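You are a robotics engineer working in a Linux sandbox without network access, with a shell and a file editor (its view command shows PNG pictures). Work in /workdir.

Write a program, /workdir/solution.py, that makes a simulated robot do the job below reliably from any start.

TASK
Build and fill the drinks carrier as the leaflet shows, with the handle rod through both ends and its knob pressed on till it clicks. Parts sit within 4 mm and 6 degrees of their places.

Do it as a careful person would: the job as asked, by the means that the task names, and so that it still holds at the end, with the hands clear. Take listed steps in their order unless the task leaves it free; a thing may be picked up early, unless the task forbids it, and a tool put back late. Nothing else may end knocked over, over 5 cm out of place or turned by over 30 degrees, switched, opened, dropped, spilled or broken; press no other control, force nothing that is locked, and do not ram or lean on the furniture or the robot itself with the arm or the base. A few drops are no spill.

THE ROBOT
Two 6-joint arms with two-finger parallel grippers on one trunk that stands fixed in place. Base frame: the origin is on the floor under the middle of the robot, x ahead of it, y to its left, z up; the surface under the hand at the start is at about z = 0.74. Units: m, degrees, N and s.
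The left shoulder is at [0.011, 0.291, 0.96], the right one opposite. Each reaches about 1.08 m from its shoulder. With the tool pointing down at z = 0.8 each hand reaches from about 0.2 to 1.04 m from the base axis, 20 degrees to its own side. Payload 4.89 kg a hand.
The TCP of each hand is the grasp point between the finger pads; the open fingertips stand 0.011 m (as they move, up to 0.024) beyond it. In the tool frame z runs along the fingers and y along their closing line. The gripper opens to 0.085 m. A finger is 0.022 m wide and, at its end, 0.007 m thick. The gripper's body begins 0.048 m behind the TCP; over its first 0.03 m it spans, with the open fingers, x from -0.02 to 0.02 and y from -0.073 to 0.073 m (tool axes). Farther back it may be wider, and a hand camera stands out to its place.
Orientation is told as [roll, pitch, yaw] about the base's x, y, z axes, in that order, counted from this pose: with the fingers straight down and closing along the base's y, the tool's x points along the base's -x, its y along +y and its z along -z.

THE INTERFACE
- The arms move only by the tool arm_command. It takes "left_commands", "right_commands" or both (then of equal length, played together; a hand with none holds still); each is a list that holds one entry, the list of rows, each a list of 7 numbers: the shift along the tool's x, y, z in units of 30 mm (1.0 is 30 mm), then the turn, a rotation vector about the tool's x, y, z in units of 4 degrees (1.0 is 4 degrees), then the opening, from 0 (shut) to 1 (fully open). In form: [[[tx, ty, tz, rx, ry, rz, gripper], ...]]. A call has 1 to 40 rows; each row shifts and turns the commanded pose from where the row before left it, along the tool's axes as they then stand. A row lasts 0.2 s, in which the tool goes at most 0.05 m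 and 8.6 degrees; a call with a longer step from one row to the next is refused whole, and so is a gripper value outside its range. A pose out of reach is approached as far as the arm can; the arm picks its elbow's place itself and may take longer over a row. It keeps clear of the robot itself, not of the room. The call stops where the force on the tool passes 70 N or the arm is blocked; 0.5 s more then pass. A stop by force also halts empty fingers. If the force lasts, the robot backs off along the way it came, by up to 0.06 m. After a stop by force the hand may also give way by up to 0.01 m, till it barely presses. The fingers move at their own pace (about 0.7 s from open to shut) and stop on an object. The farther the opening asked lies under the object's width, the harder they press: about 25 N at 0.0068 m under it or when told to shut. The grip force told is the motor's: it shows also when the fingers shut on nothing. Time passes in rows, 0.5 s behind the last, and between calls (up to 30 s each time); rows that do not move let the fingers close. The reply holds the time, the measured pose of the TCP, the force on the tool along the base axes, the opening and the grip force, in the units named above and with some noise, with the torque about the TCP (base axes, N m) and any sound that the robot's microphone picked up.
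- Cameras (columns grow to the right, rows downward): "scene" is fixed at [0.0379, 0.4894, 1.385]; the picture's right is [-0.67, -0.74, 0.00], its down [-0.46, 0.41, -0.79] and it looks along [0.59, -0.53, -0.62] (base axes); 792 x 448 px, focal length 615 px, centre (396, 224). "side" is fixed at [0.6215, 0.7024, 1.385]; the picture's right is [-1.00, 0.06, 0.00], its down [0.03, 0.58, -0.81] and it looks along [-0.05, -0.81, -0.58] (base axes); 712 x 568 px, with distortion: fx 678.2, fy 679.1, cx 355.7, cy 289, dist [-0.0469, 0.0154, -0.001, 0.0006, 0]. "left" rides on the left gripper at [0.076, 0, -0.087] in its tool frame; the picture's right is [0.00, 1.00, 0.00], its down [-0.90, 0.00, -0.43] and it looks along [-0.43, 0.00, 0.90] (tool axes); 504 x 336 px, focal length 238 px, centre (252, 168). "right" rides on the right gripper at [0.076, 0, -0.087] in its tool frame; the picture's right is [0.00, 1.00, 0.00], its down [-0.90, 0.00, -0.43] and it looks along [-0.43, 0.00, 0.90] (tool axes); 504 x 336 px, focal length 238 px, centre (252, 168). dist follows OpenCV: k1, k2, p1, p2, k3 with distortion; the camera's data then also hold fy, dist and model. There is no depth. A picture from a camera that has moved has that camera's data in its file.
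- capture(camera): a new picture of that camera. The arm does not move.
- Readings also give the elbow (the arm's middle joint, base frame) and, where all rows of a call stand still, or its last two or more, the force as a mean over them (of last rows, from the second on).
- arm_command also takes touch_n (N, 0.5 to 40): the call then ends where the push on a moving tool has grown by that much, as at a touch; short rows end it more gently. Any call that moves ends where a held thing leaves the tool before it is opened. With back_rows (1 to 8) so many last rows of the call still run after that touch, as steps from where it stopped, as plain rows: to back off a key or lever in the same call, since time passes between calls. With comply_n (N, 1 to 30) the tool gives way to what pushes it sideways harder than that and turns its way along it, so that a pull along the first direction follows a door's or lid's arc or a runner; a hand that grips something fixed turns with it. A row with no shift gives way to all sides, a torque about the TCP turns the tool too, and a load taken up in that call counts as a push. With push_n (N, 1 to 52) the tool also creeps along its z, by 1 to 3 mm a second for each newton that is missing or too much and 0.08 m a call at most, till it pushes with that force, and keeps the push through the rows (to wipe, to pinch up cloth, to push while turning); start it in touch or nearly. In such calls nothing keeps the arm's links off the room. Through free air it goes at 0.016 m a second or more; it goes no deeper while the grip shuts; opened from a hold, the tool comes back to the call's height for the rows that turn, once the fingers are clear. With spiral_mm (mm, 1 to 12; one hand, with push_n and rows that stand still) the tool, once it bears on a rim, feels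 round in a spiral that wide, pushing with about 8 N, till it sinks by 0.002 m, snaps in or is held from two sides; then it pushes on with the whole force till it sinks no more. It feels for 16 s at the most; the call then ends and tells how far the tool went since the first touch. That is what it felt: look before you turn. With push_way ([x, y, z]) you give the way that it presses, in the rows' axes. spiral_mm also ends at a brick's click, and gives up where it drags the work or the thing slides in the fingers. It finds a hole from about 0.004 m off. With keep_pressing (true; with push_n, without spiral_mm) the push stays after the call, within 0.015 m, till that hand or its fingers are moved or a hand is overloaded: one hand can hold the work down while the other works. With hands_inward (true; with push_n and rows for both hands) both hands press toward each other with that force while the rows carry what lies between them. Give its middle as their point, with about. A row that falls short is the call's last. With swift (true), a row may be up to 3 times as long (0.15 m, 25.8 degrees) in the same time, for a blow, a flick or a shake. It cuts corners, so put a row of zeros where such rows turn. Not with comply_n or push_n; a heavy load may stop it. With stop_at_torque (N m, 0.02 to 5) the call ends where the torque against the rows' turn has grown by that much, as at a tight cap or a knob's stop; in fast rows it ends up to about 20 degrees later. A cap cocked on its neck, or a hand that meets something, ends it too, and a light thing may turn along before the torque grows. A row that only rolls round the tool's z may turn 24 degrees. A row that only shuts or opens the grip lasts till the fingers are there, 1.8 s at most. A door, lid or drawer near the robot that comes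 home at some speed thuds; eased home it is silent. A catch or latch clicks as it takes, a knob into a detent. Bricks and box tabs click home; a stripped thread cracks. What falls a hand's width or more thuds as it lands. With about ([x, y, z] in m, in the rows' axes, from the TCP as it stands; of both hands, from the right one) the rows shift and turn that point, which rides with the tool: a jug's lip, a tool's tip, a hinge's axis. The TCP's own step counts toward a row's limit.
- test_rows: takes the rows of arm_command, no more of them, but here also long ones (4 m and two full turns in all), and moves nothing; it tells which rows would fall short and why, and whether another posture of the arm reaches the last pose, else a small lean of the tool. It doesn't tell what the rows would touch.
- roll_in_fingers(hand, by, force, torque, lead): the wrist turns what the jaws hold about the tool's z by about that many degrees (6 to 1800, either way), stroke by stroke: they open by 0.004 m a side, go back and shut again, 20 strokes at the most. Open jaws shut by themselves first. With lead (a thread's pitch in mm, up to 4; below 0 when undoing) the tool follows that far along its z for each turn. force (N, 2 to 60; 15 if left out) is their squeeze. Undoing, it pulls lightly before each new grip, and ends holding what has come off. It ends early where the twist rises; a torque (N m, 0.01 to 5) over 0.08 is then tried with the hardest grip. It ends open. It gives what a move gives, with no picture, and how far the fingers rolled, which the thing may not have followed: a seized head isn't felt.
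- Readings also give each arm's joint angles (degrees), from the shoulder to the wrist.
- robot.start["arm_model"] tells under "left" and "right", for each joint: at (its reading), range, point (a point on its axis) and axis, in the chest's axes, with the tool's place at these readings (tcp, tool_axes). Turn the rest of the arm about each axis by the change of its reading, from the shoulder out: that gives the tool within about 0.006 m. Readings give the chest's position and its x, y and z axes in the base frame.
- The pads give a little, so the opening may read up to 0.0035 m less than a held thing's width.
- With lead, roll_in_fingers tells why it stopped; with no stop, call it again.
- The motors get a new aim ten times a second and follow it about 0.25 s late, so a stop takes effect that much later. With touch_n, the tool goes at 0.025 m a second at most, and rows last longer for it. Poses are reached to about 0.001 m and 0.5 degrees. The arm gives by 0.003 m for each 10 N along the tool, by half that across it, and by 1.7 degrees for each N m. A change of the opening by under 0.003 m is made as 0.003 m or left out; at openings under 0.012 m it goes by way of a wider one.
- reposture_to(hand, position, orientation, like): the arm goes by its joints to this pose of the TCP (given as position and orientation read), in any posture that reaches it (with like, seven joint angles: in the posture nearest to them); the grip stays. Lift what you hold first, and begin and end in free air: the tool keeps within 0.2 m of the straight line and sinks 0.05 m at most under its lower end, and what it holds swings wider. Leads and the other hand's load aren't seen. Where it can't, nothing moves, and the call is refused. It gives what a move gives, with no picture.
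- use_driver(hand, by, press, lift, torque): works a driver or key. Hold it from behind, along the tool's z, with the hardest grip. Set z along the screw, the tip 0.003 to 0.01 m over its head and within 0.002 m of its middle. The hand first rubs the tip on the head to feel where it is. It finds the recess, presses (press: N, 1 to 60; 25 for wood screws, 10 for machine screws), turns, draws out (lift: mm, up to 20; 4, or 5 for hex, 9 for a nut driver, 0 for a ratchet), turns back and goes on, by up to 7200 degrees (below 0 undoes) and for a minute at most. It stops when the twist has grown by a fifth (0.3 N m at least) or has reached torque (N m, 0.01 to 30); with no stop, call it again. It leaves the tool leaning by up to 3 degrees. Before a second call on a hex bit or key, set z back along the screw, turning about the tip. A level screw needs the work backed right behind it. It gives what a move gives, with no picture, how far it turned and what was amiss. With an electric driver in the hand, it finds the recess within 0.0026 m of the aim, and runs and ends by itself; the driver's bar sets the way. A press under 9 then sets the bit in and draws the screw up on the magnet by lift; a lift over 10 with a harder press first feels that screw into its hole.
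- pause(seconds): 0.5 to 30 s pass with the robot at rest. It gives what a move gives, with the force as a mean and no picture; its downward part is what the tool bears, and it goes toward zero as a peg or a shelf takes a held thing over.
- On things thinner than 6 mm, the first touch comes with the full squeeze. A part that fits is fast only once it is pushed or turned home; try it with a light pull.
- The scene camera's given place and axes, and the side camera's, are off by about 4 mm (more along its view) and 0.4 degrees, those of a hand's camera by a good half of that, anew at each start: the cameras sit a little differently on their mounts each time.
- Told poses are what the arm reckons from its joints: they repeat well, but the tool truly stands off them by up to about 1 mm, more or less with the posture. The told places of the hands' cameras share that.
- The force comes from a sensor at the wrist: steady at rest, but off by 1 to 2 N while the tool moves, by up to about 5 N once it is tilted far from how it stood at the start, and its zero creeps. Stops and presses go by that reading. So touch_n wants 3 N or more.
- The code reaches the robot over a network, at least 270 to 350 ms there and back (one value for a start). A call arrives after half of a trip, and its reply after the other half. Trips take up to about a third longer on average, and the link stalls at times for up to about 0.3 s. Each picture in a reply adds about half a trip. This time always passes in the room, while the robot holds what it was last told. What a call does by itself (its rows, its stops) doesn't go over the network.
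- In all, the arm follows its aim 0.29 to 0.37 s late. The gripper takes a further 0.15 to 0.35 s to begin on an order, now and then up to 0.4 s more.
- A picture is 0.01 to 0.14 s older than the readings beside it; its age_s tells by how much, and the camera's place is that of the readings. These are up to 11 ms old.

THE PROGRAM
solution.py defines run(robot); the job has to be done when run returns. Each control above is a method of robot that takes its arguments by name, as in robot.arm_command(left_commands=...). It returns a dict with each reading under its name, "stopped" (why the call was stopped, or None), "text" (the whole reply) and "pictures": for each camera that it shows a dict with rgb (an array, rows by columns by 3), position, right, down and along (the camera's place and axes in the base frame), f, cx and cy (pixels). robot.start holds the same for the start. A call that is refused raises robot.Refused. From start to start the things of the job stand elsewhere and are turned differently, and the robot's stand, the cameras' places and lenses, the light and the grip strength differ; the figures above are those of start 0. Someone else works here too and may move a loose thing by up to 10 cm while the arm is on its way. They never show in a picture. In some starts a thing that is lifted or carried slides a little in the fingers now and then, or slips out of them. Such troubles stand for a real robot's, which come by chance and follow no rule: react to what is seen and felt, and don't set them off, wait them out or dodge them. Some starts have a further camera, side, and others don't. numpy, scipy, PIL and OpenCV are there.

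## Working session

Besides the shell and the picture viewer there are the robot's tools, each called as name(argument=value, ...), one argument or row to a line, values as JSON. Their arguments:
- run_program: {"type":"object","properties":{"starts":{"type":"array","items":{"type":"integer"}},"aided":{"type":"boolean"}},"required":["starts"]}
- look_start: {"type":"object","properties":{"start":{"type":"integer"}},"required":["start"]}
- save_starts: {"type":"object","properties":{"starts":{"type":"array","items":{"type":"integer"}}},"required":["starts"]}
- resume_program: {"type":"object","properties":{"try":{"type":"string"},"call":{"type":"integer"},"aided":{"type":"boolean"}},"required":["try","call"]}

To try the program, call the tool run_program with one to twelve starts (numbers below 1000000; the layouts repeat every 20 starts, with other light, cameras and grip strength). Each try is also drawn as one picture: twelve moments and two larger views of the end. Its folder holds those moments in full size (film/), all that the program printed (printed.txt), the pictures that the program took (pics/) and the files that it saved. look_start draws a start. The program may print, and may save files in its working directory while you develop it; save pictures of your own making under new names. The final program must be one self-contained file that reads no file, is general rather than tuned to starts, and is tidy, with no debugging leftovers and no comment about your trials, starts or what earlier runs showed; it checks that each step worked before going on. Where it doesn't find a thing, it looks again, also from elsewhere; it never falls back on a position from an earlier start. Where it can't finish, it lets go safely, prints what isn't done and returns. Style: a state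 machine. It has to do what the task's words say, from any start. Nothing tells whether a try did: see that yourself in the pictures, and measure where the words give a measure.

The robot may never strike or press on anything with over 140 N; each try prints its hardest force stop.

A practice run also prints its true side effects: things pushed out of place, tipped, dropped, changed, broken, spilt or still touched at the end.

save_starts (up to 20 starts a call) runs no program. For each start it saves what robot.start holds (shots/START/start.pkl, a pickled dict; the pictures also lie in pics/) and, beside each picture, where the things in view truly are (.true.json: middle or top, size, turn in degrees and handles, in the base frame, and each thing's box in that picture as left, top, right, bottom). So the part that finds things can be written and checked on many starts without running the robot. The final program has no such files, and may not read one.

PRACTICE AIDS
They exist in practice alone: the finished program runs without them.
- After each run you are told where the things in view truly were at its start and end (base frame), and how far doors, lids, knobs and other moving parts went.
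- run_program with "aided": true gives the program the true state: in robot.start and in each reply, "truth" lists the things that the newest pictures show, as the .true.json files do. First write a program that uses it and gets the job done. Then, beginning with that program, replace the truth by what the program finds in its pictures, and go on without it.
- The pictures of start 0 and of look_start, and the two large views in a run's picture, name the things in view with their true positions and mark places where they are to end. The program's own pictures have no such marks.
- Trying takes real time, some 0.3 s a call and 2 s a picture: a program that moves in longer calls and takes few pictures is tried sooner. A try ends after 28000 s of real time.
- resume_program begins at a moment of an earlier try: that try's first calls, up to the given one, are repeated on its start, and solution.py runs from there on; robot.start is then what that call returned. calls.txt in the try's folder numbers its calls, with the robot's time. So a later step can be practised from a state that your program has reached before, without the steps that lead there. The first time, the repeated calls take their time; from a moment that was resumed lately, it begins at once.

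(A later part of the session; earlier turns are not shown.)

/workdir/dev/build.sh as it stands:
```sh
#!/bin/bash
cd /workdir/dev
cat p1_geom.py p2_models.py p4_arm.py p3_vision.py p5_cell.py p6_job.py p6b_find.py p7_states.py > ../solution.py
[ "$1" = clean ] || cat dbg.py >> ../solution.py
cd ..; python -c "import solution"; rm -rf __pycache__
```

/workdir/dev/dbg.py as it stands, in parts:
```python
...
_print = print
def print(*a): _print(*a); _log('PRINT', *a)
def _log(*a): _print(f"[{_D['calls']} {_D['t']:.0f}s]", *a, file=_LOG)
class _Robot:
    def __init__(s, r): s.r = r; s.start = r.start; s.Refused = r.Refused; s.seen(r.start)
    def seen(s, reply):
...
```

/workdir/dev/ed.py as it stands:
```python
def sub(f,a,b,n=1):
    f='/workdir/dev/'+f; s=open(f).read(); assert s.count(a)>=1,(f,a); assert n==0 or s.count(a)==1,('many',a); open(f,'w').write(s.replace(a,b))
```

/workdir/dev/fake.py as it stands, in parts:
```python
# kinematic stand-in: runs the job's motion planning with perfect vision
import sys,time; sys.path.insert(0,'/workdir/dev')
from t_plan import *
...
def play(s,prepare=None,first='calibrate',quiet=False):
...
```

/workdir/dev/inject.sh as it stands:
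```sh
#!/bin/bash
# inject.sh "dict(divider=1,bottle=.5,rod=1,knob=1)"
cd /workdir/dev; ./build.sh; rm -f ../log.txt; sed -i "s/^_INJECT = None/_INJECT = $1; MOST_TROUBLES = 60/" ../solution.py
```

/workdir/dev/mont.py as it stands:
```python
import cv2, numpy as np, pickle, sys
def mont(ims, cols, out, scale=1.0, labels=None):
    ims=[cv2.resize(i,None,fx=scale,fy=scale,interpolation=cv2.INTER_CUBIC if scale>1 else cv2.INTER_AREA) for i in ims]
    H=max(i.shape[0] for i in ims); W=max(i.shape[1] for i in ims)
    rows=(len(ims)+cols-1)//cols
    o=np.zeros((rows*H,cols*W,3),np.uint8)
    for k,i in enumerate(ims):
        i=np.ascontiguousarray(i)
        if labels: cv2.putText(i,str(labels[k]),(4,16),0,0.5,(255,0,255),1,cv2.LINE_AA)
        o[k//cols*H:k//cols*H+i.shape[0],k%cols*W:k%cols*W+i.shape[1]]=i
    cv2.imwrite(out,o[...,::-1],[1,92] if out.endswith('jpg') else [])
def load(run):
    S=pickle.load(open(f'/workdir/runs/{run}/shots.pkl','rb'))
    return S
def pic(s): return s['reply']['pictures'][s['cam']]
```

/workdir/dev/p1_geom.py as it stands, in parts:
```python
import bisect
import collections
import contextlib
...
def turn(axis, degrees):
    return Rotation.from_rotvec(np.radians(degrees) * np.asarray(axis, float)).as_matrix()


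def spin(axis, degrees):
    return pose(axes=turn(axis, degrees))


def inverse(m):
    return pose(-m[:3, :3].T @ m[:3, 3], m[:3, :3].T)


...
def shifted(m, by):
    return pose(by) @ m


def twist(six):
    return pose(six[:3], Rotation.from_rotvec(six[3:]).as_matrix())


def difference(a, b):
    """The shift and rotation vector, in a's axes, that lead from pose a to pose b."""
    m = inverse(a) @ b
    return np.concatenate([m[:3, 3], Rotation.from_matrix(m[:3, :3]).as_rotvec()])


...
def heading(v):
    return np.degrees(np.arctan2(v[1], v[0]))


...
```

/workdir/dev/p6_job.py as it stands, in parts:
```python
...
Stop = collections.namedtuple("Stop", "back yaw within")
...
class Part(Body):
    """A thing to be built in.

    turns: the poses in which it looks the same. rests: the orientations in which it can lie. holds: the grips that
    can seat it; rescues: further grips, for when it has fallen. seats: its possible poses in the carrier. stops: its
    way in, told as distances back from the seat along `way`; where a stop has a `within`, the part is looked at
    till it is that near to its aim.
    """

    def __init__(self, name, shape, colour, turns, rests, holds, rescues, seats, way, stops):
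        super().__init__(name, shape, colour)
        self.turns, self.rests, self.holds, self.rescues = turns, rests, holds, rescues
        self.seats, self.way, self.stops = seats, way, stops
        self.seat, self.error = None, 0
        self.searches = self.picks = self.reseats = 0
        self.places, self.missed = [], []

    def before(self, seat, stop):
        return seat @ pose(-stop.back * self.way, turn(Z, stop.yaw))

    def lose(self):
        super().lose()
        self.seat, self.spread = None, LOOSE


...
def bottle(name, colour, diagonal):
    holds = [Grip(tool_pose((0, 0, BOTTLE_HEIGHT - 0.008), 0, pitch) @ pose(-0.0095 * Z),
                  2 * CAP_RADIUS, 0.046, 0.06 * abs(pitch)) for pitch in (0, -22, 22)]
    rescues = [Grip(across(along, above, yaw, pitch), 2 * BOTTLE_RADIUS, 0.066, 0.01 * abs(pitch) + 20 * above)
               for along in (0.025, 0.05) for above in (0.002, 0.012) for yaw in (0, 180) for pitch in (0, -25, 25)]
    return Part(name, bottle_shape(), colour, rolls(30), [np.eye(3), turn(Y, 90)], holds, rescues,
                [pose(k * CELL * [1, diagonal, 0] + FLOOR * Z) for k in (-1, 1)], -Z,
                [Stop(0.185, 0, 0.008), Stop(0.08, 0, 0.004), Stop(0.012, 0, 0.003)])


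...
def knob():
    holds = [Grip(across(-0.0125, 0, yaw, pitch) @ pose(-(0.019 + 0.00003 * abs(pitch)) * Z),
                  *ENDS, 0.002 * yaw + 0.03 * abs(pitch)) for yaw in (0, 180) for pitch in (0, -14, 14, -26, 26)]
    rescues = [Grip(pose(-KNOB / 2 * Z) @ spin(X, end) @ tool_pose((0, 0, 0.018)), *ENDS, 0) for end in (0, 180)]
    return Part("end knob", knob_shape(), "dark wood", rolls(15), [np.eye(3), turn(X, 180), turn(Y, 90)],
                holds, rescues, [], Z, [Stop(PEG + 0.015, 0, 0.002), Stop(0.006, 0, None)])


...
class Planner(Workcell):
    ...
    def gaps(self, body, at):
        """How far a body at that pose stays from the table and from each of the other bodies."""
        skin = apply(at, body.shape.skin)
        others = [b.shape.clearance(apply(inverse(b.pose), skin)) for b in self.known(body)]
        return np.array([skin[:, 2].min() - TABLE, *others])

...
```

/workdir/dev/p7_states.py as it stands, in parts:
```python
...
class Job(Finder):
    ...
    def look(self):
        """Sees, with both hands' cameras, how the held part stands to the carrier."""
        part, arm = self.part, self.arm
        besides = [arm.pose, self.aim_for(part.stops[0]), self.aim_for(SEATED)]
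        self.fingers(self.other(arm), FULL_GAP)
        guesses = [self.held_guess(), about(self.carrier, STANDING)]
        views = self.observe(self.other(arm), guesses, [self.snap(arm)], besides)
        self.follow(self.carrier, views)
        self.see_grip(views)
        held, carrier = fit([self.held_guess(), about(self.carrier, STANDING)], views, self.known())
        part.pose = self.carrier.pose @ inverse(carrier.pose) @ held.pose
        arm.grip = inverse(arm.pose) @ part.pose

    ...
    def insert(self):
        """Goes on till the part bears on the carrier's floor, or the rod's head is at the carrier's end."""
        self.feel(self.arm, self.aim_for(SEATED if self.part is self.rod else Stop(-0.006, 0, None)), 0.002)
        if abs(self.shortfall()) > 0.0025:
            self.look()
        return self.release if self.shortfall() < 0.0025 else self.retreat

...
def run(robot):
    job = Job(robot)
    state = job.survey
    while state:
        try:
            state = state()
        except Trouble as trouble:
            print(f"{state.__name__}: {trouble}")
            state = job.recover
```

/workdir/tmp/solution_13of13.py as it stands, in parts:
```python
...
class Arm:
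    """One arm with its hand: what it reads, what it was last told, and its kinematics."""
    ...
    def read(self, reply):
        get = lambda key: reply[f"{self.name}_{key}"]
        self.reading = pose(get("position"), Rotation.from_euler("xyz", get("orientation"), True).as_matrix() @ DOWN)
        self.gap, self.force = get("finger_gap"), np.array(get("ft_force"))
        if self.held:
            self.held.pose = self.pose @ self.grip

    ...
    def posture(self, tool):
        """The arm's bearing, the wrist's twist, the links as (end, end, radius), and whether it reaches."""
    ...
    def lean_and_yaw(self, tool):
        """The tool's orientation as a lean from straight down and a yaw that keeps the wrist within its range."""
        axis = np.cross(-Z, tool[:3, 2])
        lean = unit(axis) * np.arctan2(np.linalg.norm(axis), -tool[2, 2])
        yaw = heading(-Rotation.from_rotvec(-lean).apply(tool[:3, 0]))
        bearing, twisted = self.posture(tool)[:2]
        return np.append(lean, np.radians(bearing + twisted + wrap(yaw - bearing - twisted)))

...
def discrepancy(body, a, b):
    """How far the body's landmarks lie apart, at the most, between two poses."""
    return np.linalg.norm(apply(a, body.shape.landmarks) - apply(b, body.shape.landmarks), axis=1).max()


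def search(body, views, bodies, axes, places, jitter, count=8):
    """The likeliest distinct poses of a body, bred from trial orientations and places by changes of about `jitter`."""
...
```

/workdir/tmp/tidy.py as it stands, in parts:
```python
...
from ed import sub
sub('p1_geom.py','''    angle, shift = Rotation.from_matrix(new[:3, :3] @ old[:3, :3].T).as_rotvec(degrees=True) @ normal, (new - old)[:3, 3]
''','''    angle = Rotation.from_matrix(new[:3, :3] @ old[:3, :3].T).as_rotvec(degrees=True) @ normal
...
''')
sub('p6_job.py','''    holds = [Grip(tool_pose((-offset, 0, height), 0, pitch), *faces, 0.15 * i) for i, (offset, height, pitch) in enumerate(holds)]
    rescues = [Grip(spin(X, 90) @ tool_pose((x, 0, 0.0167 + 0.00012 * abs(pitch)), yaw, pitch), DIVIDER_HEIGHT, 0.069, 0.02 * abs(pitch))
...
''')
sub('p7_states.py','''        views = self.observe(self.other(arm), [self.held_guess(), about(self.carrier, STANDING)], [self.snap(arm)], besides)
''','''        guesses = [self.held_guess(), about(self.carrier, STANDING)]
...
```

```bash
cd /workdir/runs; for d in 015_* 016_*; do echo "== $d"; awk '/look \[/{l=$0} /INSERT .*bottle/{sub(/.*look/,"",l); sub(/joint.*/,"",l); printf "last look%s |",l} /measure.*bottle/{ if (v) {e=p; sub(/.*moved/,"moved",e); print $NF, e; v=0}} /VERIFY .*bottle/{v=1} /fit#.*bottle/{p=$0}' $d/log.txt | cut -c1-170; done
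```

```text
== 015_start16
last look [ 1.  -1.   1.4] [-0.4 -0.1  0.2]  |2.1 moved [-0.2  1.4  0.3] [ 0.3  0.1 -0. ] err [0.5 0.8 0. ] tilt 0.3/0
last look [-0.  -0.4  0.1] [-0.  -0.  -0.2]  |3.4 moved [-1.6 -1.5  1.8] [-0.   0.   2.5] err [-0.8  1.   1.6] tilt 0.1/0
last look [-0.6 -0.1  0.3] [0.3 0.6 0.1]  |2.3 moved [-0.5 -0.3  1.4] [-0.   0.3 -0. ] err [-0.2  0.6  1.1] tilt 0.3/0
last look [-0.3  0.1 -0.5] [ 0.1 -0.1 -0.1]  |4.0 moved [ 1.3 -0.2  2.4] [0.2 0.2 0. ] err [0.3 0.1 2.1] tilt 0.3/0
5.8 moved [ 2.2 -0.1  3.6] [1.1 0.4 0.2] err [ 0.9 -0.2  3.4] tilt 1.2/0
== 015_start2
last look [-0.2 -0.5  0.1] [-0.3  0.2  0.1]  |2.8 moved [1.1 0.3 2. ] [-0.2  0.1 -0. ] err [ 0.5 -0.8  1.7] tilt 0.3/0
last look [-1.   0.5 -0.5] [-0.   0.5 -0. ]  |3.2 moved [ 0.7 -0.7  2. ] [-0.1  0.5 -0. ] err [0.8 0.2 1.7] tilt 0.5/0
last look [ 0.7 -0.4  0.3] [-0.3 -0.1 -0.1]  |1.1 moved [ 0.2 -0.7  0.4] [-0.   0.1 -0. ] err [-0.7 -0.   0.2] tilt 0.1/0
last look [ 0.7 -0.2  0.3] [-0.  -0.1  0.1]  |1.5 moved [-0.4  0.4  1.1] [0.1 0.  0. ] err [-0.1 -0.5  0.9] tilt 0.1/0
== 016_start100
last look [-0.8 -0.1  0.4] [-0.1  0.2 -0.2]  |1.2 moved [ 0.8 -0.4 -0. ] [0.  0.2 0. ] err [ 0.3 -0.1 -0.3] tilt 0.2/0
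last look [ 1.4 -1.5  1.4] [-0.7 -1.   0.1]  |1.6 moved [-0.7  1.   0.2] [ 0.1  0.1 -0. ] err [ 0.5 -0.4 -0.1] tilt 0.1/0
last look [-1.4 -0.3  1. ] [-0.   0.5  0.1]  |1.9 moved [1.3 0.9 0.2] [-0.3  0.   0. ] err [ 0.4 -0.7 -0. ] tilt 0.3/0
last look [ 0.4  0.3 -0.5] [ 0.3 -0.1 -0.3]  |1.7 moved [ 0.6 -1.   0.3] [-0.2  0.2 -0. ] err [ 0.3 -0.7  0. ] tilt 0.3/0
== 016_start103
last look [ 1.1 -0.1 -0.2] [ 0.1 -0.4  0.2]  |0.5 moved [-0.5  0.4  0. ] [-0.   0.2 -0. ] err [ 1.2 -0.4 -0.2] tilt 0.2/0
last look [-1.7 -0.6  0.3] [-0.1  0.5 -0.1]  |1.0 moved [-0.8  0.5  0.3] [ 0.1 -0.1  0. ] err [ 0.5 -0.1  0. ] tilt 0.2/0
last look [0.5 0.7 0.3] [ 0.  -0.1  0. ]  |0.7 moved [ 0.3 -0.3  0.3] [0.1 0.  0. ] err [0.  0.7 0. ] tilt 0.1/0
last look [1.5 0.5 0.1] [ 0.2 -0.1  0.6]  |2.2 moved [-1.9  0.7  0.2] [-0.   0.2 -0. ] err [ 0.2  0.8 -0. ] tilt 0.2/0
== 016_start106
last look [ 0.4 -0.   0.1] [-0.1 -0.1  0. ]  |2.3 moved [0.3 2.2 0.1] [-0.1  0.2  0. ] err [ 1.  -0.  -0.2] tilt 0.3/0
last look [-0.9 -0.9 -0.3] [-0.4  0.1 -0.2]  |0.6 moved [-0.  -0.5  0.4] [0.  0.2 0. ] err [ 1.5 -0.5  0.1] tilt 0.2/0
last look [-0.1 -0.2  1.1] [-0.1 -0.4  0.3]  |1.4 moved [-0.7  0.4  0.3] [0.4 0.2 0. ] err [0.8 0.1 0. ] tilt 0.4/0
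last look [ 0.9 -0.7  0.5] [-0.3 -0.5  0.1]  |1.2 moved [-0.6 -0.6  0.4] [-0.2  0.   0. ] err [ 1.  -1.1  0.2] tilt 0.2/0
== 016_start109
last look [-1.7  0.4 -0.4] [0.4 0.4 0.4]  |0.6 moved [ 0.2 -0.4  0.2] [-0.1  0.   0. ] err [-1.2 -0.4 -0. ] tilt 0.1/0
last look [-1.6  0.1  0.5] [-0.1  0.9 -0.1]  |1.5 moved [-0.  -1.2  0.1] [0.1 0.  0. ] err [-1.  -0.8 -0.1] tilt 0.1/0
last look [0.5 0.1 0.1] [ 0.2 -0.2 -0.3]  |1.3 moved [1.  0.6 0.3] [-0.1  0.1  0. ] err [-0.8 -1.3  0. ] tilt 0.1/0
last look [-0.4 -0.1  1. ] [ 0.1  0.  -0.1]  |1.1 moved [ 0.6 -0.9  0.3] [-0.   0.1 -0. ] err [ 0.1 -1.2  0.1] tilt 0.1/0
```

```bash
cd /workdir/runs; cat > ../dev/t_bot.py <<'E'
import re,glob,sys,numpy as np
R=[]
for f in sorted(sum((glob.glob(f'/workdir/runs/{p}_*/log.txt') for p in sys.argv[1:]),[])):
    L=open(f).read().splitlines(); cur=None
    num=lambda s: np.array([float(x) for x in re.findall(r'-?\d+\.?\d*',s)])
    for l in L:
        if ' look [' in l: look=num(l.split('look')[1].split('joint')[0])
        if re.search('INSERT .*bottle',l): cur=dict(look=look,f=f.split('/')[-2])
        if cur is not None and ' feel ' in l and 'feel' not in cur: cur['feel']=num(l.split('off')[1])
        if cur is not None and 'fit#' in l and 'bottle' in l: cur['fit']=num(l.split('moved')[1].split('tilt')[0])
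        if cur is not None and 'measure' in l: cur['m']=float(l.split()[-1]); R.append(cur); cur=None
for r in sorted(R,key=lambda r:-np.hypot(*r['fit'][:2]))[:14]: print(r['f'],'look',r['look'][:2],r['look'][3:5],'feel',r['feel'][:2],r['feel'][3:5],'moved',r['fit'][:3],'err',r['fit'][6:8],r['m'])
fe=np.array([np.hypot(*r['feel'][:2]) for r in R]); mv=np.array([np.hypot(*r['fit'][:2]) for r in R]); lk=np.array([np.hypot(*r['look'][:2]) for r in R])
print(len(R),'feel',np.percentile(fe,[50,80,95,100]),'moved',np.percentile(mv,[50,80,95,100]),'look',np.percentile(lk,[50,80,95,100]),np.corrcoef([fe,mv,lk])[1])
E
python ../dev/t_bot.py 015 016 017 018 019
```

```text
019_start112 look [-1.2  0.5] [0.  0.6] feel [-0.1 -1. ] [-0.1 -0.1] moved [-1.3 -2.2  0.1] err [ 0.8 -1. ] 2.5
019_start111 look [-0.9 -2.2] [-0.9  0.7] feel [-0.6  0.3] [-0.2  0.1] moved [0.4 2.5 0.2] err [0.  0.4] 2.9
016_start106 look [ 0.4 -0. ] [-0.1 -0.1] feel [0.4 0. ] [ 0.1 -0.2] moved [0.3 2.2 0.1] err [ 1. -0.] 2.3Traceback (most recent call last):
  File "/workdir/runs/../dev/t_bot.py", line 12, in <module>
    for r in sorted(R,key=lambda r:-np.hypot(*r['fit'][:2]))[:14]: print(r['f'],'look',r['look'][:2],r['look'][3:5],'feel',r['feel'][:2],r['feel'][3:5],'moved',r['fit'][:3],'err',r['fit'][6:8],r['m'])
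                                                                                                                           ~^^^^^^^^
KeyError: 'feel'
```

```bash
cd /workdir/runs; sed -i "s/^for r in sorted/R=[r for r in R if 'feel' in r and 'fit' in r]\nfor r in sorted/" ../dev/t_bot.py; python ../dev/t_bot.py 015 016 017 018 019
```

```text
019_start112 look [-1.2  0.5] [0.  0.6] feel [-0.1 -1. ] [-0.1 -0.1] moved [-1.3 -2.2  0.1] err [ 0.8 -1. ] 2.5
019_start111 look [-0.9 -2.2] [-0.9  0.7] feel [-0.6  0.3] [-0.2  0.1] moved [0.4 2.5 0.2] err [0.  0.4] 2.9
016_start106 look [ 0.4 -0. ] [-0.1 -0.1] feel [0.4 0. ] [ 0.1 -0.2] moved [0.3 2.2 0.1] err [ 1. -0.] 2.3
016_start103 look [1.5 0.5] [ 0.2 -0.1] feel [0.7 0. ] [0.3 0.1] moved [-1.9  0.7  0.2] err [0.2 0.8] 2.2
017_start104 look [ 2.  -0.2] [-0.  -0.9] feel [0.2 0.6] [0.3 0.1] moved [-1.9  0.5  0.1] err [-0.4  0.7] 2.1
016_start100 look [-1.4 -0.3] [-0.   0.5] feel [-0.7  0.1] [-0.2  0. ] moved [1.3 0.9 0.2] err [ 0.4 -0.7] 1.9
017_start104 look [-0.3  2.2] [ 0.5 -0.1] feel [-0.3 -1. ] [-0.  -0.1] moved [ 1.5 -0.3  0.3] err [-0.9 -0.1] 2.0
017_start110 look [-0.7 -0.4] [-0.   0.4] feel [ 0.1 -0.2] [ 0.  -0.1] moved [ 0.2 -1.5  0. ] err [-0.1  0.8] 2.1
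017_start101 look [0.5 0.1] [-0.1  0.4] feel [-0.1  0. ] [-0.2  0. ] moved [-0.   1.4  0.1] err [-0.4 -0.3] 1.6
019_start115 look [1.4 0.6] [ 0.3 -0.6] feel [0.1 0.1] [0.2 0.4] moved [-1.2  0.6  0.2] err [1.  0.5] 1.4
019_start118 look [-0.8 -0.6] [-0.1  0.1] feel [-0.4 -0.6] [0.2 0.3] moved [-1.2 -0.6  0.3] err [-1.1  0.5] 1.4
016_start100 look [ 1.4 -1.5] [-0.7 -1. ] feel [-0.1  0.4] [ 0.  -0.1] moved [-0.7  1.   0.2] err [ 0.5 -0.4] 1.6
016_start109 look [-1.6  0.1] [-0.1  0.9] feel [-0.3 -0.5] [ 0.1 -0.2] moved [-0.  -1.2  0.1] err [-1.  -0.8] 1.5
016_start100 look [0.4 0.3] [ 0.3 -0.1] feel [ 0.5 -0.3] [ 0.2 -0.1] moved [ 0.6 -1.   0.3] err [ 0.3 -0.7] 1.7
46 feel [0.5        0.7        0.9909115  1.30384048] moved [0.91891265 1.34164079 2.17148167 2.55538647] look [0.94339811 1.60312195 2.26535322 2.37697286] [0.35243314 1.         0.22050627]
```

```bash
cd /workdir/runs; cat > ../dev/t_bot2.py <<'E'
import re,glob,sys,numpy as np,collections
S=collections.defaultdict(list)
for f in sorted(sum((glob.glob(f'/workdir/runs/{p}_*/log.txt') for p in sys.argv[1:]),[])):
    st=None; last=None
    num=lambda s: np.array([float(x) for x in re.findall(r'-?\d+\.?\d*',s)])
    for l in open(f):
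        m=re.search(r'\] ([A-Z_]+) (.*?) ?(\d)? cpu',l)
        if m: st=int(m[3]) if m[1]=='ALIGN' and 'bottle' in m[2] and m[3] else None
        if st is not None and 'fit#' in l and 'bottle' in l and 'err' in l: last=num(l.split('moved')[1])
        if st is not None and ' look [' in l and last is not None: S[st].append(np.r_[last,num(l.split('look')[1])])
for k in sorted(S):
    a=np.array(S[k]); p=lambda x: np.round(np.percentile(np.abs(x),[50,80,95,100]),1)
    print(k,len(a),'turned in hand',p(a[:,4]),'err xy',p(np.hypot(a[:,6],a[:,7])),'tilt est',p(a[:,9]),'true',collections.Counter(a[:,10].astype(int).tolist()),'look xy',p(np.hypot(a[:,11],a[:,12])))
E
python ../dev/t_bot2.py 015 016 017 018 019
```

```text
0 55 turned in hand [0.2 0.5 0.7 2.1] err xy [0.8 1.2 1.5 1.8] tilt est [0.3 0.5 0.7 2.1] true Counter({0: 44, 1: 10, 2: 1}) look xy [1.1 1.8 2.6 3.7]
1 55 turned in hand [0.1 0.4 0.5 1.1] err xy [0.9 1.2 1.4 1.6] tilt est [0.3 0.5 0.8 1.2] true Counter({0: 43, 1: 12}) look xy [1.  1.5 2.1 3.2]
2 56 turned in hand [0.2 0.5 1.  1.3] err xy [1.  1.3 1.7 1.8] tilt est [0.4 0.5 1.  2. ] true Counter({0: 40, 1: 16}) look xy [0.9 1.6 2.3 3.8]
```

```bash
cd /workdir/runs; grep -H "truth drinks carrier" */log.txt | awk -F: '{if ($1!=p) {print; p=$1}}' | cut -c1-140 | awk -F'[][]' '{split($2,a," "); if (a[1]<70) print}' | head -20
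```

```text
009_start1/log.txt:[55 134s]       truth drinks carrier [0.546, 0.023, 0.824] yaw 98.0 tilt 0
010_start6/log.txt:[10 26s]       truth drinks carrier [0.49, 0.04, 0.824] yaw 107.0 tilt 0
010_start8/log.txt:[67 143s]       truth drinks carrier [0.542, 0.009, 0.824] yaw 1.0 tilt 0
011_start10/log.txt:[62 154s]       truth drinks carrier [0.553, 0.012, 0.824] yaw -51.0 tilt 0
014_start1/log.txt:[65 142s]       truth drinks carrier [0.546, 0.025, 0.824] yaw 99.0 tilt 0
014_start3/log.txt:[11 31s]       truth drinks carrier [0.504, 0.032, 0.824] yaw 113.0 tilt 0
```

```bash
cd /workdir/dev; cat > ../tmp/e.py <<'E'
import sys; sys.path.insert(0,'/workdir/dev')
from ed import sub
sub('p6_job.py','''    till it is that near to its aim.
    """

    def __init__(self, name, shape, colour, turns, rests, holds, rescues, seats, way, stops):
''','''    till it is that near to its aim. blur: a look that differs less from what was expected is averaged with it.
    """

    def __init__(self, name, shape, colour, turns, rests, holds, rescues, seats, way, stops, blur=0):
''')
sub('p6_job.py','self.seats, self.way, self.stops = seats, way, stops','self.seats, self.way, self.stops, self.blur = seats, way, stops, blur')
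sub('p6_job.py','Stop(0.012, 0, 0.003)])','Stop(0.012, 0, 0.003)], blur=0.003)')
sub('p7_states.py','''        part, arm = self.part, self.arm
        besides =''','''        part, arm = self.part, self.arm
        expected = inverse(self.carrier.pose) @ part.pose
        besides =''')
sub('p7_states.py','''        part.pose = self.carrier.pose @ inverse(carrier.pose) @ held.pose
''','''        seen = inverse(carrier.pose) @ held.pose
        if discrepancy(part, expected, seen) < part.blur:
            seen = expected @ twist(difference(expected, seen) / 2)
        part.pose = self.carrier.pose @ seen
''')
sub('p7_states.py','''        except Trouble as trouble:
            print(f"{state.__name__}: {trouble}")
            state = job.recover
''','''        except Exception as trouble:
            print(f"{state.__name__}: {trouble}")
            state = {job.give_up: job.finish, job.finish: None}.get(state, job.recover)
''')
sub('p1_geom.py','''import bisect
''','''"""Builds and fills the drinks carrier.

The leaflet's order is kept: short divider, long divider, two zobo and two kunu bottles crosswise, handle rod, knob.
Each thing has a model, whose edges are fitted to the pictures of the hands' cameras. One hand carries a part while
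the other watches it on its way in. The state machine is the class Job, at the end of the file; for each part it runs

    choose > fetch > grasp > carry > align <> advance > insert (the knob: back_rod > press) > release > verify

and a step that fails leads through recover to a new survey of the table.
"""

import bisect
''')
E
python ../tmp/e.py; cat > t_moved.py <<'E'
from fake import *
def moved(seed):
    def prepare(j):
        rng=np.random.default_rng(seed); c=j.carrier; old=c.pose
        for _ in range(2000):
            d=rng.uniform(.05,.1)*turn(Z,rng.uniform(0,360))@X
            at=shifted(old,d)@spin(Z,rng.uniform(-12,12))
            if j.gaps(c,at)[1:].min()>.004 and at[0,3]>.3: c.pose=at; j.note=f'{np.round(at[:2,3],3)} {heading(at[:3,0]):.0f} gap {1000*j.gaps(c,at)[1:].min():.0f}'; return
        j.note='unmoved'
    return prepare
if __name__=='__main__':
    for s in map(int,sys.argv[1:]):
        for k in (s,s+20) if len(sys.argv)>4 else (s,):
            j,txt=play(k%20,moved(k)); print(k,j.note,txt,flush=True)
E
./f20.sh t_moved.py > ../tmp/moved_out.txt
```

```text
Still running in the background as job /tmp/bash_jobs.1000/9688a9132fb4 (pid 8211).
```

```bash
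cd /workdir; sleep 200; cat tmp/f1.txt tmp/f2.txt | grep -v "^The carrier" | sed 's/shor:. long:. zobo:. zobo:. kunu:. kunu:. hand:. end :./OK/' | cut -c1-200
```

```text
0 [ 0.615 -0.121] -175 gap 26  OK rows 1929 calls 178 cpu 79
20 [ 0.533 -0.059] 166 gap 22  OK rows 1889 calls 180 cpu 81
1 [0.469 0.07 ] 99 gap 41  OK rows 1946 calls 187 cpu 90
21 [0.561 0.105] 90 gap 14  OK rows 2218 calls 194 cpu 89
2 [ 0.361 -0.074] -102 gap 14  OK rows 2091 calls 190 cpu 79
22 [ 0.325 -0.021] -95 gap 37  OK rows 2107 calls 190 cpu 85
3 [ 0.504 -0.007] 126 gap 14  OK rows 1882 calls 183 cpu 94
23 [ 0.533 -0.016] 128 gap 7  OK rows 1876 calls 187 cpu 94
4 [0.472 0.085] 33 gap 14  OK rows 1948 calls 189 cpu 98
24 [0.514 0.129] 24 gap 26  OK rows 2056 calls 189 cpu 89
5 [ 0.506 -0.064] -178 gap 52  OK rows 1990 calls 187 cpu 84
25 [ 0.503 -0.085] 178 gap 35  OK rows 2005 calls 191 cpu 87
6 [0.616 0.01 ] 116 gap 31  OK rows 1951 calls 184 cpu 94
26 [0.488 0.013] 109 gap 53  OK rows 1883 calls 180 cpu 92
7 [ 0.545 -0.018] -137 gap 7  OK rows 2011 calls 188 cpu 88
27 [ 0.512 -0.01 ] -151 gap 13  OK rows 2060 calls 192 cpu 94
8 [0.61  0.003] -4 gap 17  OK rows 2010 calls 189 cpu 89
28 [ 0.613 -0.053] 6 gap 8  OK rows 2010 calls 191 cpu 90
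9 [ 0.458 -0.087] 169 gap 44  OK rows 2058 calls 188 cpu 97
29 [ 0.478 -0.096] 179 gap 59  OK rows 1969 calls 187 cpu 94
10 [0.498 0.009] -60 gap 33  OK rows 1848 calls 182 cpu 86
30 [ 0.611 -0.003] -57 gap 22  OK rows 1958 calls 188 cpu 84
11 [0.467 0.123] 41 gap 22  OK rows 2031 calls 188 cpu 92
31 [0.468 0.088] 51 gap 11  OK rows 2096 calls 192 cpu 93
12 [0.55  0.096] -98 gap 37  OK rows 2099 calls 188 cpu 87
32 [0.439 0.092] -94 gap 43  OK rows 2247 calls 191 cpu 93
13 [0.649 0.067] 108 gap 25  OK rows 1823 calls 182 cpu 87
33 [0.502 0.036] 108 gap 24  OK rows 1884 calls 183 cpu 96
14 [0.395 0.102] -97 gap 19  OK rows 2171 calls 190 cpu 95
34 [0.52  0.096] -101 gap 43  OK rows 2212 calls 196 cpu 94
15 [ 0.387 -0.008] -6 gap 14  OK rows 1991 calls 186 cpu 90
35 [0.369 0.032] 12 gap 57  OK rows 2247 calls 194 cpu 102
16 [0.422 0.024] 56 gap 35  OK rows 2130 calls 191 cpu 95
36 [0.446 0.026] 75 gap 45  OK rows 2141 calls 190 cpu 93
17 [0.544 0.156] -14 gap 7  OK rows 1849 calls 181 cpu 82
37 [0.493 0.166] -12 gap 7  OK rows 1820 calls 181 cpu 84
18 [ 0.536 -0.103] -66 gap 37  OK rows 2012 calls 186 cpu 91
38 [ 0.558 -0.127] -79 gap 23  OK rows 2135 calls 191 cpu 93
19 [ 0.432 -0.122] 116 gap 5  OK rows 2112 calls 191 cpu 100
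39 [ 0.445 -0.119] 112 gap 10  OK rows 2023 calls 186 cpu 87
```

```bash
cd /workdir/dev; python - <<'E'
from ed import sub
sub('dbg.py',"def print(*a): _print(*a); _log('PRINT', *a)","""def print(*a):
    _print(*a); _log('PRINT', *a)
    if sys.exc_info()[0] and not issubclass(sys.exc_info()[0], Trouble):
        import traceback; _log('PRINT CRASH', traceback.format_exc())""")
E
./inject.sh "dict(divider=.5,bottle=.35,rod=.6,knob=.6)"; grep -n "^_INJECT" ../solution.py
```

```text
2044:_INJECT = dict(divider=.5,bottle=.35,rod=.6,knob=.6); MOST_TROUBLES = 60
```

run_program(
  starts=[127,128,133,134,136,137],
  aided=true,
)

```text
start 127: the program ran to its end; ended at 1406 s after 583 calls; force stops 0; side effects: none; picture: runs/022_start127/film.png
truly, at the start (base frame, m): drinks carrier middle [0.48, 0.031, 0.824], turned -144.0 degrees; short divider middle [0.579, -0.246, 0.779], turned -96.0 degrees; long divider middle [0.583, 0.283, 0.779], turned -87.0 degrees; zobo bottle middle [0.514, 0.35, 0.81], turned -9.0 degrees; zobo bottle middle [0.52, 0.237, 0.81], turned 114.0 degrees; kunu bottle middle [0.447, -0.196, 0.81], turned -153.0 degrees; kunu bottle middle [0.492, -0.32, 0.81], turned -120.0 degrees; handle rod middle [0.373, 0.272, 0.771], turned 3.0 degrees; end knob middle [0.371, -0.195, 0.771], turned -5.0 degrees; handle board middle [0.474, 0.276, 0.754], turned -87.0 degrees; carrier leaflet middle [0.789, 0.252, 0.873], turned -103.0 degrees; knob board middle [0.47, -0.235, 0.753], turned -96.0 degrees
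truly, at the end (base frame, m): drinks carrier middle [0.48, 0.031, 0.824], turned -144.0 degrees; short divider middle [0.48, 0.031, 0.778], turned 126.0 degrees; long divider middle [0.48, 0.03, 0.778], turned 36.0 degrees; zobo bottle middle [0.471, -0.019, 0.809], turned -7.0 degrees; zobo bottle middle [0.491, 0.08, 0.809], turned 120.0 degrees; kunu bottle middle [0.531, 0.026, 0.809], turned -116.0 degrees; kunu bottle middle [0.43, 0.036, 0.809], turned 149.0 degrees; handle rod middle [0.483, 0.033, 0.889], turned -54.0 degrees; end knob middle [0.407, -0.023, 0.889], turned 126.0 degrees; handle board middle [0.474, 0.276, 0.754], turned -87.0 degrees
grasp: the right arm fell short (injected)
carry: the zobo bottle slipped out of the fingers
carry: the kunu bottle slipped out of the fingers
seek: the right arm fell short (stopped in row 10 (right hand): the arm was blocked (forearm on something outside); the commanded pose is now the measured one)
carry: the end knob slipped out of the fingers
The carrier is built and filled.

start 128: the program ran to its end; ended at 1222 s after 510 calls; force stops 0; side effects: none; picture: runs/022_start128/film.png
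truly, at the start (base frame, m): drinks carrier middle [0.544, 0.008, 0.824], turned 0.0 degrees; short divider middle [0.611, -0.248, 0.779], turned -87.0 degrees; long divider middle [0.588, 0.276, 0.779], turned -81.0 degrees; zobo bottle middle [0.447, 0.344, 0.81], turned 177.0 degrees; zobo bottle middle [0.466, 0.25, 0.81], turned -37.0 degrees; kunu bottle middle [0.487, -0.206, 0.81], turned -141.0 degrees; kunu bottle middle [0.478, -0.315, 0.81], turned 29.0 degrees; handle rod middle [0.38, 0.243, 0.771], turned 9.0 degrees; end knob middle [0.397, -0.229, 0.771], turned 4.0 degrees; carrier leaflet middle [0.798, 0.219, 0.873], turned -85.0 degrees; knob board middle [0.501, -0.254, 0.753], turned -87.0 degrees; handle board middle [0.48, 0.258, 0.754], turned -81.0 degrees
truly, at the end (base frame, m): drinks carrier middle [0.544, 0.009, 0.824], turned 0.0 degrees; short divider middle [0.544, 0.008, 0.778], turned -90.0 degrees; long divider middle [0.545, 0.008, 0.778], turned 0.0 degrees; zobo bottle middle [0.582, 0.044, 0.809], turned 143.0 degrees; zobo bottle middle [0.507, -0.026, 0.809], turned -72.0 degrees; kunu bottle middle [0.507, 0.043, 0.809], turned -115.0 degrees; kunu bottle middle [0.582, -0.025, 0.809], turned 57.0 degrees; handle rod middle [0.541, 0.009, 0.889], turned 90.0 degrees; end knob middle [0.635, 0.009, 0.889], turned -90.0 degrees; handle board middle [0.48, 0.258, 0.754], turned -81.0 degrees; knob board middle [0.5, -0.254, 0.753], turned -87.0 degrees
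grasp: the right arm fell short (injected)
carry: the zobo bottle slipped out of the fingers
grasp: the end knob slipped out of the fingers
The carrier is built and filled.

start 133: the program ran to its end; ended at 2301 s after 862 calls; force stops 0; side effects: none; picture: runs/022_start133/film.png
truly, at the start (base frame, m): drinks carrier middle [0.568, 0.066, 0.824], turned 98.0 degrees; short divider middle [0.67, -0.188, 0.779], turned -88.0 degrees; long divider middle [0.648, 0.302, 0.779], turned -92.0 degrees; zobo bottle middle [0.523, 0.394, 0.81], turned 177.0 degrees; zobo bottle middle [0.502, 0.27, 0.81], turned -158.0 degrees; kunu bottle middle [0.555, -0.161, 0.81], turned -154.0 degrees; kunu bottle middle [0.512, -0.247, 0.81], turned -60.0 degrees; handle rod middle [0.437, 0.309, 0.771], turned -2.0 degrees; end knob middle [0.456, -0.166, 0.771], turned 3.0 degrees; handle board middle [0.538, 0.305, 0.754], turned -92.0 degrees; carrier leaflet middle [0.891, 0.255, 0.873], turned -95.0 degrees; knob board middle [0.56, -0.192, 0.753], turned -88.0 degrees
truly, at the end (base frame, m): drinks carrier middle [0.568, 0.065, 0.824], turned 98.0 degrees; short divider middle [0.568, 0.065, 0.778], turned -172.0 degrees; long divider middle [0.568, 0.065, 0.778], turned -82.0 degrees; zobo bottle middle [0.607, 0.031, 0.809], turned 70.0 degrees; zobo bottle middle [0.53, 0.096, 0.809], turned 124.0 degrees; kunu bottle middle [0.597, 0.108, 0.809], turned -60.0 degrees; kunu bottle middle [0.541, 0.025, 0.809], turned 35.0 degrees; handle rod middle [0.568, 0.067, 0.889], turned -172.0 degrees; end knob middle [0.52, -0.035, 0.751], turned 71.0 degrees; handle board middle [0.538, 0.305, 0.754], turned -92.0 degrees
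carry: the short divider slipped out of the fingers
grasp: the long divider slipped out of the fingers
grasp: the zobo bottle slipped out of the fingers
carry: the handle rod slipped out of the fingers
carry: the end knob slipped out of the fingers
drag: there is no clear way for the right arm
Not done: end knob not built in.

start 134: the program ran to its end; ended at 1498 s after 591 calls; force stops 0; side effects: none; picture: runs/022_start134/film.png
truly, at the start (base frame, m): drinks carrier middle [0.485, 0.132, 0.824], turned -95.0 degrees; short divider middle [0.596, -0.169, 0.779], turned -105.0 degrees; long divider middle [0.595, 0.36, 0.779], turned -90.0 degrees; zobo bottle middle [0.478, 0.431, 0.81], turned 113.0 degrees; zobo bottle middle [0.533, 0.353, 0.81], turned 77.0 degrees; kunu bottle middle [0.478, -0.118, 0.81], turned -50.0 degrees; kunu bottle middle [0.494, -0.22, 0.81], turned 78.0 degrees; handle rod middle [0.384, 0.361, 0.771], turned 0.0 degrees; end knob middle [0.399, -0.085, 0.771], turned -15.0 degrees; handle board middle [0.485, 0.36, 0.754], turned -90.0 degrees; knob board middle [0.49, -0.141, 0.753], turned -105.0 degrees; carrier leaflet middle [0.764, 0.298, 0.873], turned -94.0 degrees
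truly, at the end (base frame, m): drinks carrier middle [0.485, 0.129, 0.824], turned -96.0 degrees; short divider middle [0.485, 0.129, 0.778], turned 174.0 degrees; long divider middle [0.485, 0.129, 0.778], turned 83.0 degrees; zobo bottle middle [0.515, 0.088, 0.809], turned -14.0 degrees; zobo bottle middle [0.456, 0.17, 0.809], turned 131.0 degrees; kunu bottle middle [0.522, 0.162, 0.809], turned -87.0 degrees; kunu bottle middle [0.448, 0.096, 0.809], turned 165.0 degrees; handle rod middle [0.485, 0.131, 0.889], turned 174.0 degrees; end knob middle [0.475, 0.038, 0.889], turned -6.0 degrees; handle board middle [0.485, 0.36, 0.754], turned -90.0 degrees
carry: the long divider slipped out of the fingers
drag: no grip suits the long divider
grasp: the kunu bottle slipped out of the fingers
carry: the handle rod slipped out of the fingers
The carrier is built and filled.

start 136: the program ran to its end; ended at 972 s after 419 calls; force stops 0; side effects: none; picture: runs/022_start136/film.png
truly, at the start (base frame, m): drinks carrier middle [0.493, -0.008, 0.824], turned 66.0 degrees; short divider middle [0.555, -0.252, 0.779], turned -83.0 degrees; long divider middle [0.546, 0.275, 0.779], turned -90.0 degrees; zobo bottle middle [0.48, 0.306, 0.81], turned -139.0 degrees; zobo bottle middle [0.446, 0.227, 0.81], turned -90.0 degrees; kunu bottle middle [0.449, -0.217, 0.81], turned -83.0 degrees; kunu bottle middle [0.463, -0.283, 0.81], turned 91.0 degrees; handle rod middle [0.335, 0.277, 0.771], turned 0.0 degrees; end knob middle [0.34, -0.249, 0.771], turned 7.0 degrees; carrier leaflet middle [0.785, 0.209, 0.873], turned -103.0 degrees; knob board middle [0.445, -0.266, 0.753], turned -83.0 degrees; handle board middle [0.436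, 0.275, 0.754], turned -90.0 degrees
truly, at the end (base frame, m): drinks carrier middle [0.494, -0.009, 0.824], turned 66.0 degrees; short divider middle [0.493, -0.009, 0.778], turned -24.0 degrees; long divider middle [0.493, -0.01, 0.778], turned 66.0 degrees; zobo bottle middle [0.51, -0.056, 0.809], turned -106.0 degrees; zobo bottle middle [0.477, 0.039, 0.809], turned -53.0 degrees; kunu bottle middle [0.448, -0.028, 0.809], turned -20.0 degrees; kunu bottle middle [0.54, 0.011, 0.809], turned 156.0 degrees; handle rod middle [0.494, -0.007, 0.889], turned -24.0 degrees; end knob middle [0.456, -0.093, 0.889], turned -24.0 degrees; handle board middle [0.436, 0.275, 0.754], turned -90.0 degrees; knob board middle [0.445, -0.266, 0.753], turned -83.0 degrees
The carrier is built and filled.

start 137: the program ran to its end; ended at 1508 s after 619 calls; force stops 0; side effects: none; picture: runs/022_start137/film.png
truly, at the start (base frame, m): drinks carrier middle [0.529, 0.089, 0.824], turned -11.0 degrees; short divider middle [0.57, -0.171, 0.779], turned -98.0 degrees; long divider middle [0.611, 0.344, 0.779], turned -99.0 degrees; zobo bottle middle [0.516, 0.44, 0.81], turned 5.0 degrees; zobo bottle middle [0.505, 0.312, 0.81], turned -99.0 degrees; kunu bottle middle [0.477, -0.11, 0.81], turned -98.0 degrees; kunu bottle middle [0.474, -0.233, 0.81], turned 136.0 degrees; handle rod middle [0.402, 0.377, 0.771], turned -9.0 degrees; end knob middle [0.363, -0.113, 0.771], turned -7.0 degrees; handle board middle [0.502, 0.361, 0.754], turned -99.0 degrees; carrier leaflet middle [0.843, 0.344, 0.873], turned -79.0 degrees; knob board middle [0.461, -0.157, 0.753], turned -98.0 degrees
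truly, at the end (base frame, m): drinks carrier middle [0.529, 0.09, 0.824], turned -11.0 degrees; short divider middle [0.529, 0.09, 0.778], turned -101.0 degrees; long divider middle [0.529, 0.09, 0.778], turned 169.0 degrees; zobo bottle middle [0.488, 0.063, 0.809], turned -35.0 degrees; zobo bottle middle [0.572, 0.115, 0.809], turned -110.0 degrees; kunu bottle middle [0.559, 0.049, 0.809], turned -111.0 degrees; kunu bottle middle [0.5, 0.13, 0.809], turned 157.0 degrees; handle rod middle [0.526, 0.09, 0.889], turned -101.0 degrees; end knob middle [0.619, 0.072, 0.889], turned 78.0 degrees; handle board middle [0.502, 0.361, 0.754], turned -99.0 degrees
grasp: the right arm fell short (injected)
carry: the short divider slipped out of the fingers
carry: the long divider slipped out of the fingers
grasp: the kunu bottle slipped out of the fingers
carry: the handle rod slipped out of the fingers
The carrier is built and filled.
```

```bash
cd /workdir/runs; grep -n -B14 -A6 "forearm" 022_start127/log.txt | cut -c1-200 | grep -v "fit#\|cand#" | head -30; echo; awk '/INJECTED end knob/{p=1} p' 022_start133/log.txt | grep -v "fit#\|truth" | cut -c1-220 | head -40
```

```text
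205-[289 653s] GRASP kunu bottle  cpu 100
206-[289 653s]   plan right grasp [  0.   0. 123.] [ 0.  -0.   0.  -1.4] room 60.0
208-[296 671s]   feel right off [-0.2  0.8 -0.4] [-0.1 -0.2 -0.2] 
209-[298 676s]       truth kunu bottle [0.493, -0.32, 0.85] yaw -120.0 tilt 0
210-[298 676s] CARRY kunu bottle right cpu 101
211-[299 676s] PRINT INJECTED kunu bottle 3
212-[300 680s]       truth kunu bottle [0.546, -0.434, 0.766] yaw 59.0 tilt 90
213-[300 680s]   move right {} F [0.2, 0.4, -0.4] gap 0.0 
214-[300 680s] PRINT carry: the kunu bottle slipped out of the fingers
215-[300 680s] RECOVER kunu bottle  cpu 101
216-[300 680s] SURVEY kunu bottle  cpu 101
217-[309 695s] SEEK kunu bottle  cpu 104
219:[323 746s]   move right {} F [-0.5, -0.7, 0.6] gap 0.0847 the right forearm leant on something, up to 84 N | hardest press of base, trunk or arm so far: 39 N | stops so far: 1 | stopped in row 10 
220:[323 746s] PRINT seek: the right arm fell short (stopped in row 10 (right hand): the arm was blocked (forearm on something outside); the commanded pose is now the measured one)
221-[323 746s] RECOVER kunu bottle  cpu 122
222-[323 746s] SURVEY kunu bottle  cpu 122
223-[324 748s]   move left {} F [0.2, 1.1, 1.7] gap 0.0853 hardest press of base, trunk or arm so far: 39 N | stops so far: 1
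224-[326 754s]   move right {} F [1.4, 0.0, 0.7] gap 0.0847 hardest press of base, trunk or arm so far: 39 N | stops so far: 1
225-[328 757s]   move left {} F [0.3, -0.2, 0.0] gap 0.0853 hardest press of base, trunk or arm so far: 39 N | stops so far: 1
226-[330 759s]   move right {} F [0.3, -0.5, -0.7] gap 0.0847 hardest press of base, trunk or arm so far: 39 N | stops so far: 1

[539 1300s] PRINT INJECTED end knob 9
[540 1306s]   move right {} F [-0.1, 0.1, 1.4] gap 0.0 
[540 1306s] PRINT carry: the end knob slipped out of the fingers
[540 1306s] RECOVER end knob  cpu 296
[540 1306s] SURVEY end knob  cpu 296
[549 1323s] SEEK end knob  cpu 297
[558 1346s]   cand#111 end knob v[138, 139, 140, 141, 142, 143, 144] 0.86/621 moved [-0. -0.  0.] [0. 0. 0.] err [ 0.1 -0.   0.1] tilt 0.4/180
[564 1370s]   cand#112 end knob v[145, 146, 142, 143, 144] 0.88/473 moved [0. 0. 0.] [0. 0. 0.] err [ 0.1 -0.3  0.5] tilt 0.8/180
[564 1370s] INSPECT end knob  cpu 320
[570 1390s]   measure handle rod 0.6
[570 1390s] FETCH end knob  cpu 321
[577 1410s] GRASP end knob  cpu 324
[577 1410s] DRAG end knob  cpu 325
[577 1410s]   plan right grasp [0. 0. 7.] [ 0.8 -1.   0.  71.6] room 7.0
[580 1431s]   move right {'touch_n': 3} F [-0.1, -0.1, 2.8] gap 0.0 stopped in row 18 (right hand): the force on the tool changed by as much as was asked
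[580 1431s]   feel right off [-2.9  0.6 -7. ] [0.1 0.3 0.3] stopped
[582 1438s] SURVEY end knob  cpu 331
[591 1453s] SEEK end knob  cpu 332
[600 1476s]   cand#116 end knob v[151, 152, 153, 154, 155, 156, 157] 0.83/611 moved [0. 0. 0.] [0. 0. 0.] err [ 0.3 -0.3  0.6] tilt 1.3/180
[606 1499s]   cand#117 end knob v[158, 159, 155, 156, 157] 0.85/467 moved [0. 0. 0.] [0. 0. 0.] err [ 0.1 -0.4  0.2] tilt 0.8/180
[606 1499s] FETCH end knob  cpu 354
[612 1521s] GRASP end knob  cpu 355
[612 1521s] DRAG end knob  cpu 356
[612 1521s]   plan right grasp [0. 0. 7.] [ 0.3 -0.5  0.  61.2] room 6.9
[615 1543s]   move right {'touch_n': 3} F [0.0, 0.1, 3.4] gap 0.0 stopped in row 18 (right hand): the force on the tool changed by as much as was asked
[615 1543s]   feel right off [-2.8  0.4 -7.6] [-0.1 -0.1 -0. ] stopped
[617 1550s] SURVEY end knob  cpu 362
[626 1564s] SEEK end knob  cpu 364
[635 1587s]   cand#119 end knob v[162, 163, 164, 165, 166, 167, 168] 0.83/610 moved [ 0. -0.  0.] [0. 0. 0.] err [ 0.4 -0.2  1. ] tilt 1.7/180
[641 1611s]   cand#120 end knob v[169, 170, 166, 167, 168] 0.85/466 moved [0. 0. 0.] [0. 0. 0.] err [ 0.3 -0.4  0.2] tilt 0.3/180
[641 1611s] FETCH end knob  cpu 386
[647 1631s] GRASP end knob  cpu 388
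[647 1631s] DRAG end knob  cpu 389
[647 1631s]   plan right grasp [0. 0. 7.] [ 0.9  0.4 -0.  28.8] room 5.2
[650 1655s]   move right {'touch_n': 3} F [-0.5, 0.2, 3.6] gap 0.0 stopped in row 18 (right hand): the force on the tool changed by as much as was asked
[650 1655s]   feel right off [-3.1  0.6 -7.1] [ 0.1 -0.2 -0.1] stopped
[652 1662s] SURVEY end knob  cpu 398
[661 1676s] SEEK end knob  cpu 400
[670 1700s]   cand#122 end knob v[173, 174, 175, 176, 177, 178, 179] 0.83/602 moved [ 0. -0.  0.] [0. 0. 0.] err [ 1.  -0.7  0.2] tilt 1.4/180
[676 1725s]   cand#123 end knob v[180, 181, 177, 178, 179] 0.87/465 moved [0. 0. 0.] [0. 0. 0.] err [ 0.7 -0.8  0.6] tilt 0.4/180
```

```bash
cd /workdir/runs; sed -n 218p 022_start127/log.txt | cut -c1-200; awk '/INJECTED end knob/{p=1} p' 022_start133/log.txt | grep "truth\|PRINT" | cut -c1-150; cd ../dev; python - <<'E'
from base import *
S=pickle.load(open('/workdir/runs/022_start127/states.pkl','rb'))
k=min(k for k in S if k>=323); s=S[k]; st=pickle.load(open('/workdir/runs/022_start127/start.pkl','rb'))
for name,a in zip(('left','right'),s['arms']):
    arm=Arm(name,st); T=a['reading'][1]; print(name,T[:3,3],np.degrees(arm.lean_and_yaw(T)))
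    for l in arm.posture(T)[2]: print('   ',l)
print(s['job']['far_side'])
E
ls ../runs/022_start127/film
```

```text
[318 720s]   cand#53 kunu bottle v[65, 66, 67, 68, 69, 70, 71] 0.79/662 moved [0. 0. 0.] [0. 0. 0.] err [-0.3  0.5  1.4] tilt 91.4/90
[539 1300s] PRINT INJECTED end knob 9
[540 1306s]       truth end knob [0.509, -0.037, 0.751] yaw 68.0 tilt 180
[540 1306s] PRINT carry: the end knob slipped out of the fingers
[651 1658s]       truth end knob [0.511, -0.036, 0.751] yaw 66.0 tilt 180
[686 1774s]       truth end knob [0.513, -0.036, 0.751] yaw 69.0 tilt 180
[721 1884s]       truth end knob [0.516, -0.036, 0.751] yaw 70.0 tilt 180
[791 2108s]       truth end knob [0.518, -0.035, 0.751] yaw 72.0 tilt 180
[823 2202s] PRINT drag: there is no clear way for the right arm
[850 2274s]       truth end knob [0.52, -0.035, 0.751] yaw 71.0 tilt 180
[862 2300s] PRINT Not done: end knob not built in.
left [0.451 0.201 1.199] [ 0. -5.  0.  0.]
    (array([0.434, 0.201, 1.398]), array([0.428, 0.201, 1.465]), 0.042)
    (array([0.43 , 0.201, 1.44 ]), array([0.308, 0.228, 1.429]), 0.042)
    (array([0.333, 0.222, 1.431]), array([0.365, 0.371, 1.431]), 0.042)
    (array([0.36 , 0.346, 1.431]), array([-0.019,  0.43 ,  1.378]), 0.045)
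    (array([-0.019,  0.43 ,  1.378]), array([-0.047,  0.302,  1.378]), 0.062)
    (array([-0.047,  0.302,  1.378]), array([0.03 , 0.285, 0.96 ]), 0.058)
right [ 0.545 -0.516  0.945] [33.298  0.396 -0.    90.53 ]
    (array([ 0.546, -0.625,  1.112]), array([ 0.547, -0.662,  1.168]), 0.042)
    (array([ 0.547, -0.648,  1.147]), array([ 0.458, -0.575,  1.196]), 0.042)
    (array([ 0.476, -0.59 ,  1.186]), array([ 0.379, -0.707,  1.186]), 0.042)
    (array([ 0.395, -0.688,  1.186]), array([ 0.131, -0.469,  1.376]), 0.045)
    (array([ 0.131, -0.469,  1.376]), array([ 0.214, -0.368,  1.376]), 0.062)
    (array([ 0.214, -0.368,  1.376]), array([ 0.148, -0.314,  0.96 ]), 0.058)
('V', np.float64(0.8969376452401339))
00_0s.png
01_55s.png
02_102s.png
03_155s.png
04_229s.png
05_323s.png
06_508s.png
07_699s.png
08_868s.png
09_1018s.png
10_1263s.png
11_1406s.png
```

```bash
cd /workdir/runs/022_start127; ls pics | grep png | awk -F_ '$1>=300 && $1<=335' | tr '\n' ' '; python - <<'E'
import cv2,glob,numpy as np
fs=[f for f in sorted(glob.glob('pics/*right.png')) if 303<=int(f[5:8])<=335][:5]
ims=[cv2.resize(cv2.imread(f),(420,280)) for f in fs+['film/11_1406s.png']]
while len(ims)<6: ims.append(ims[0]*0)
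cv2.imwrite('/workdir/tmp/a.jpg',np.vstack([np.hstack(ims[:3]),np.hstack(ims[3:6])]))
E
```

```text
303_left.png 308_right.png 309_left.png 312_left.png 317_right.png 318_left.png 327_right.png 330_right.png 333_right.png 
```

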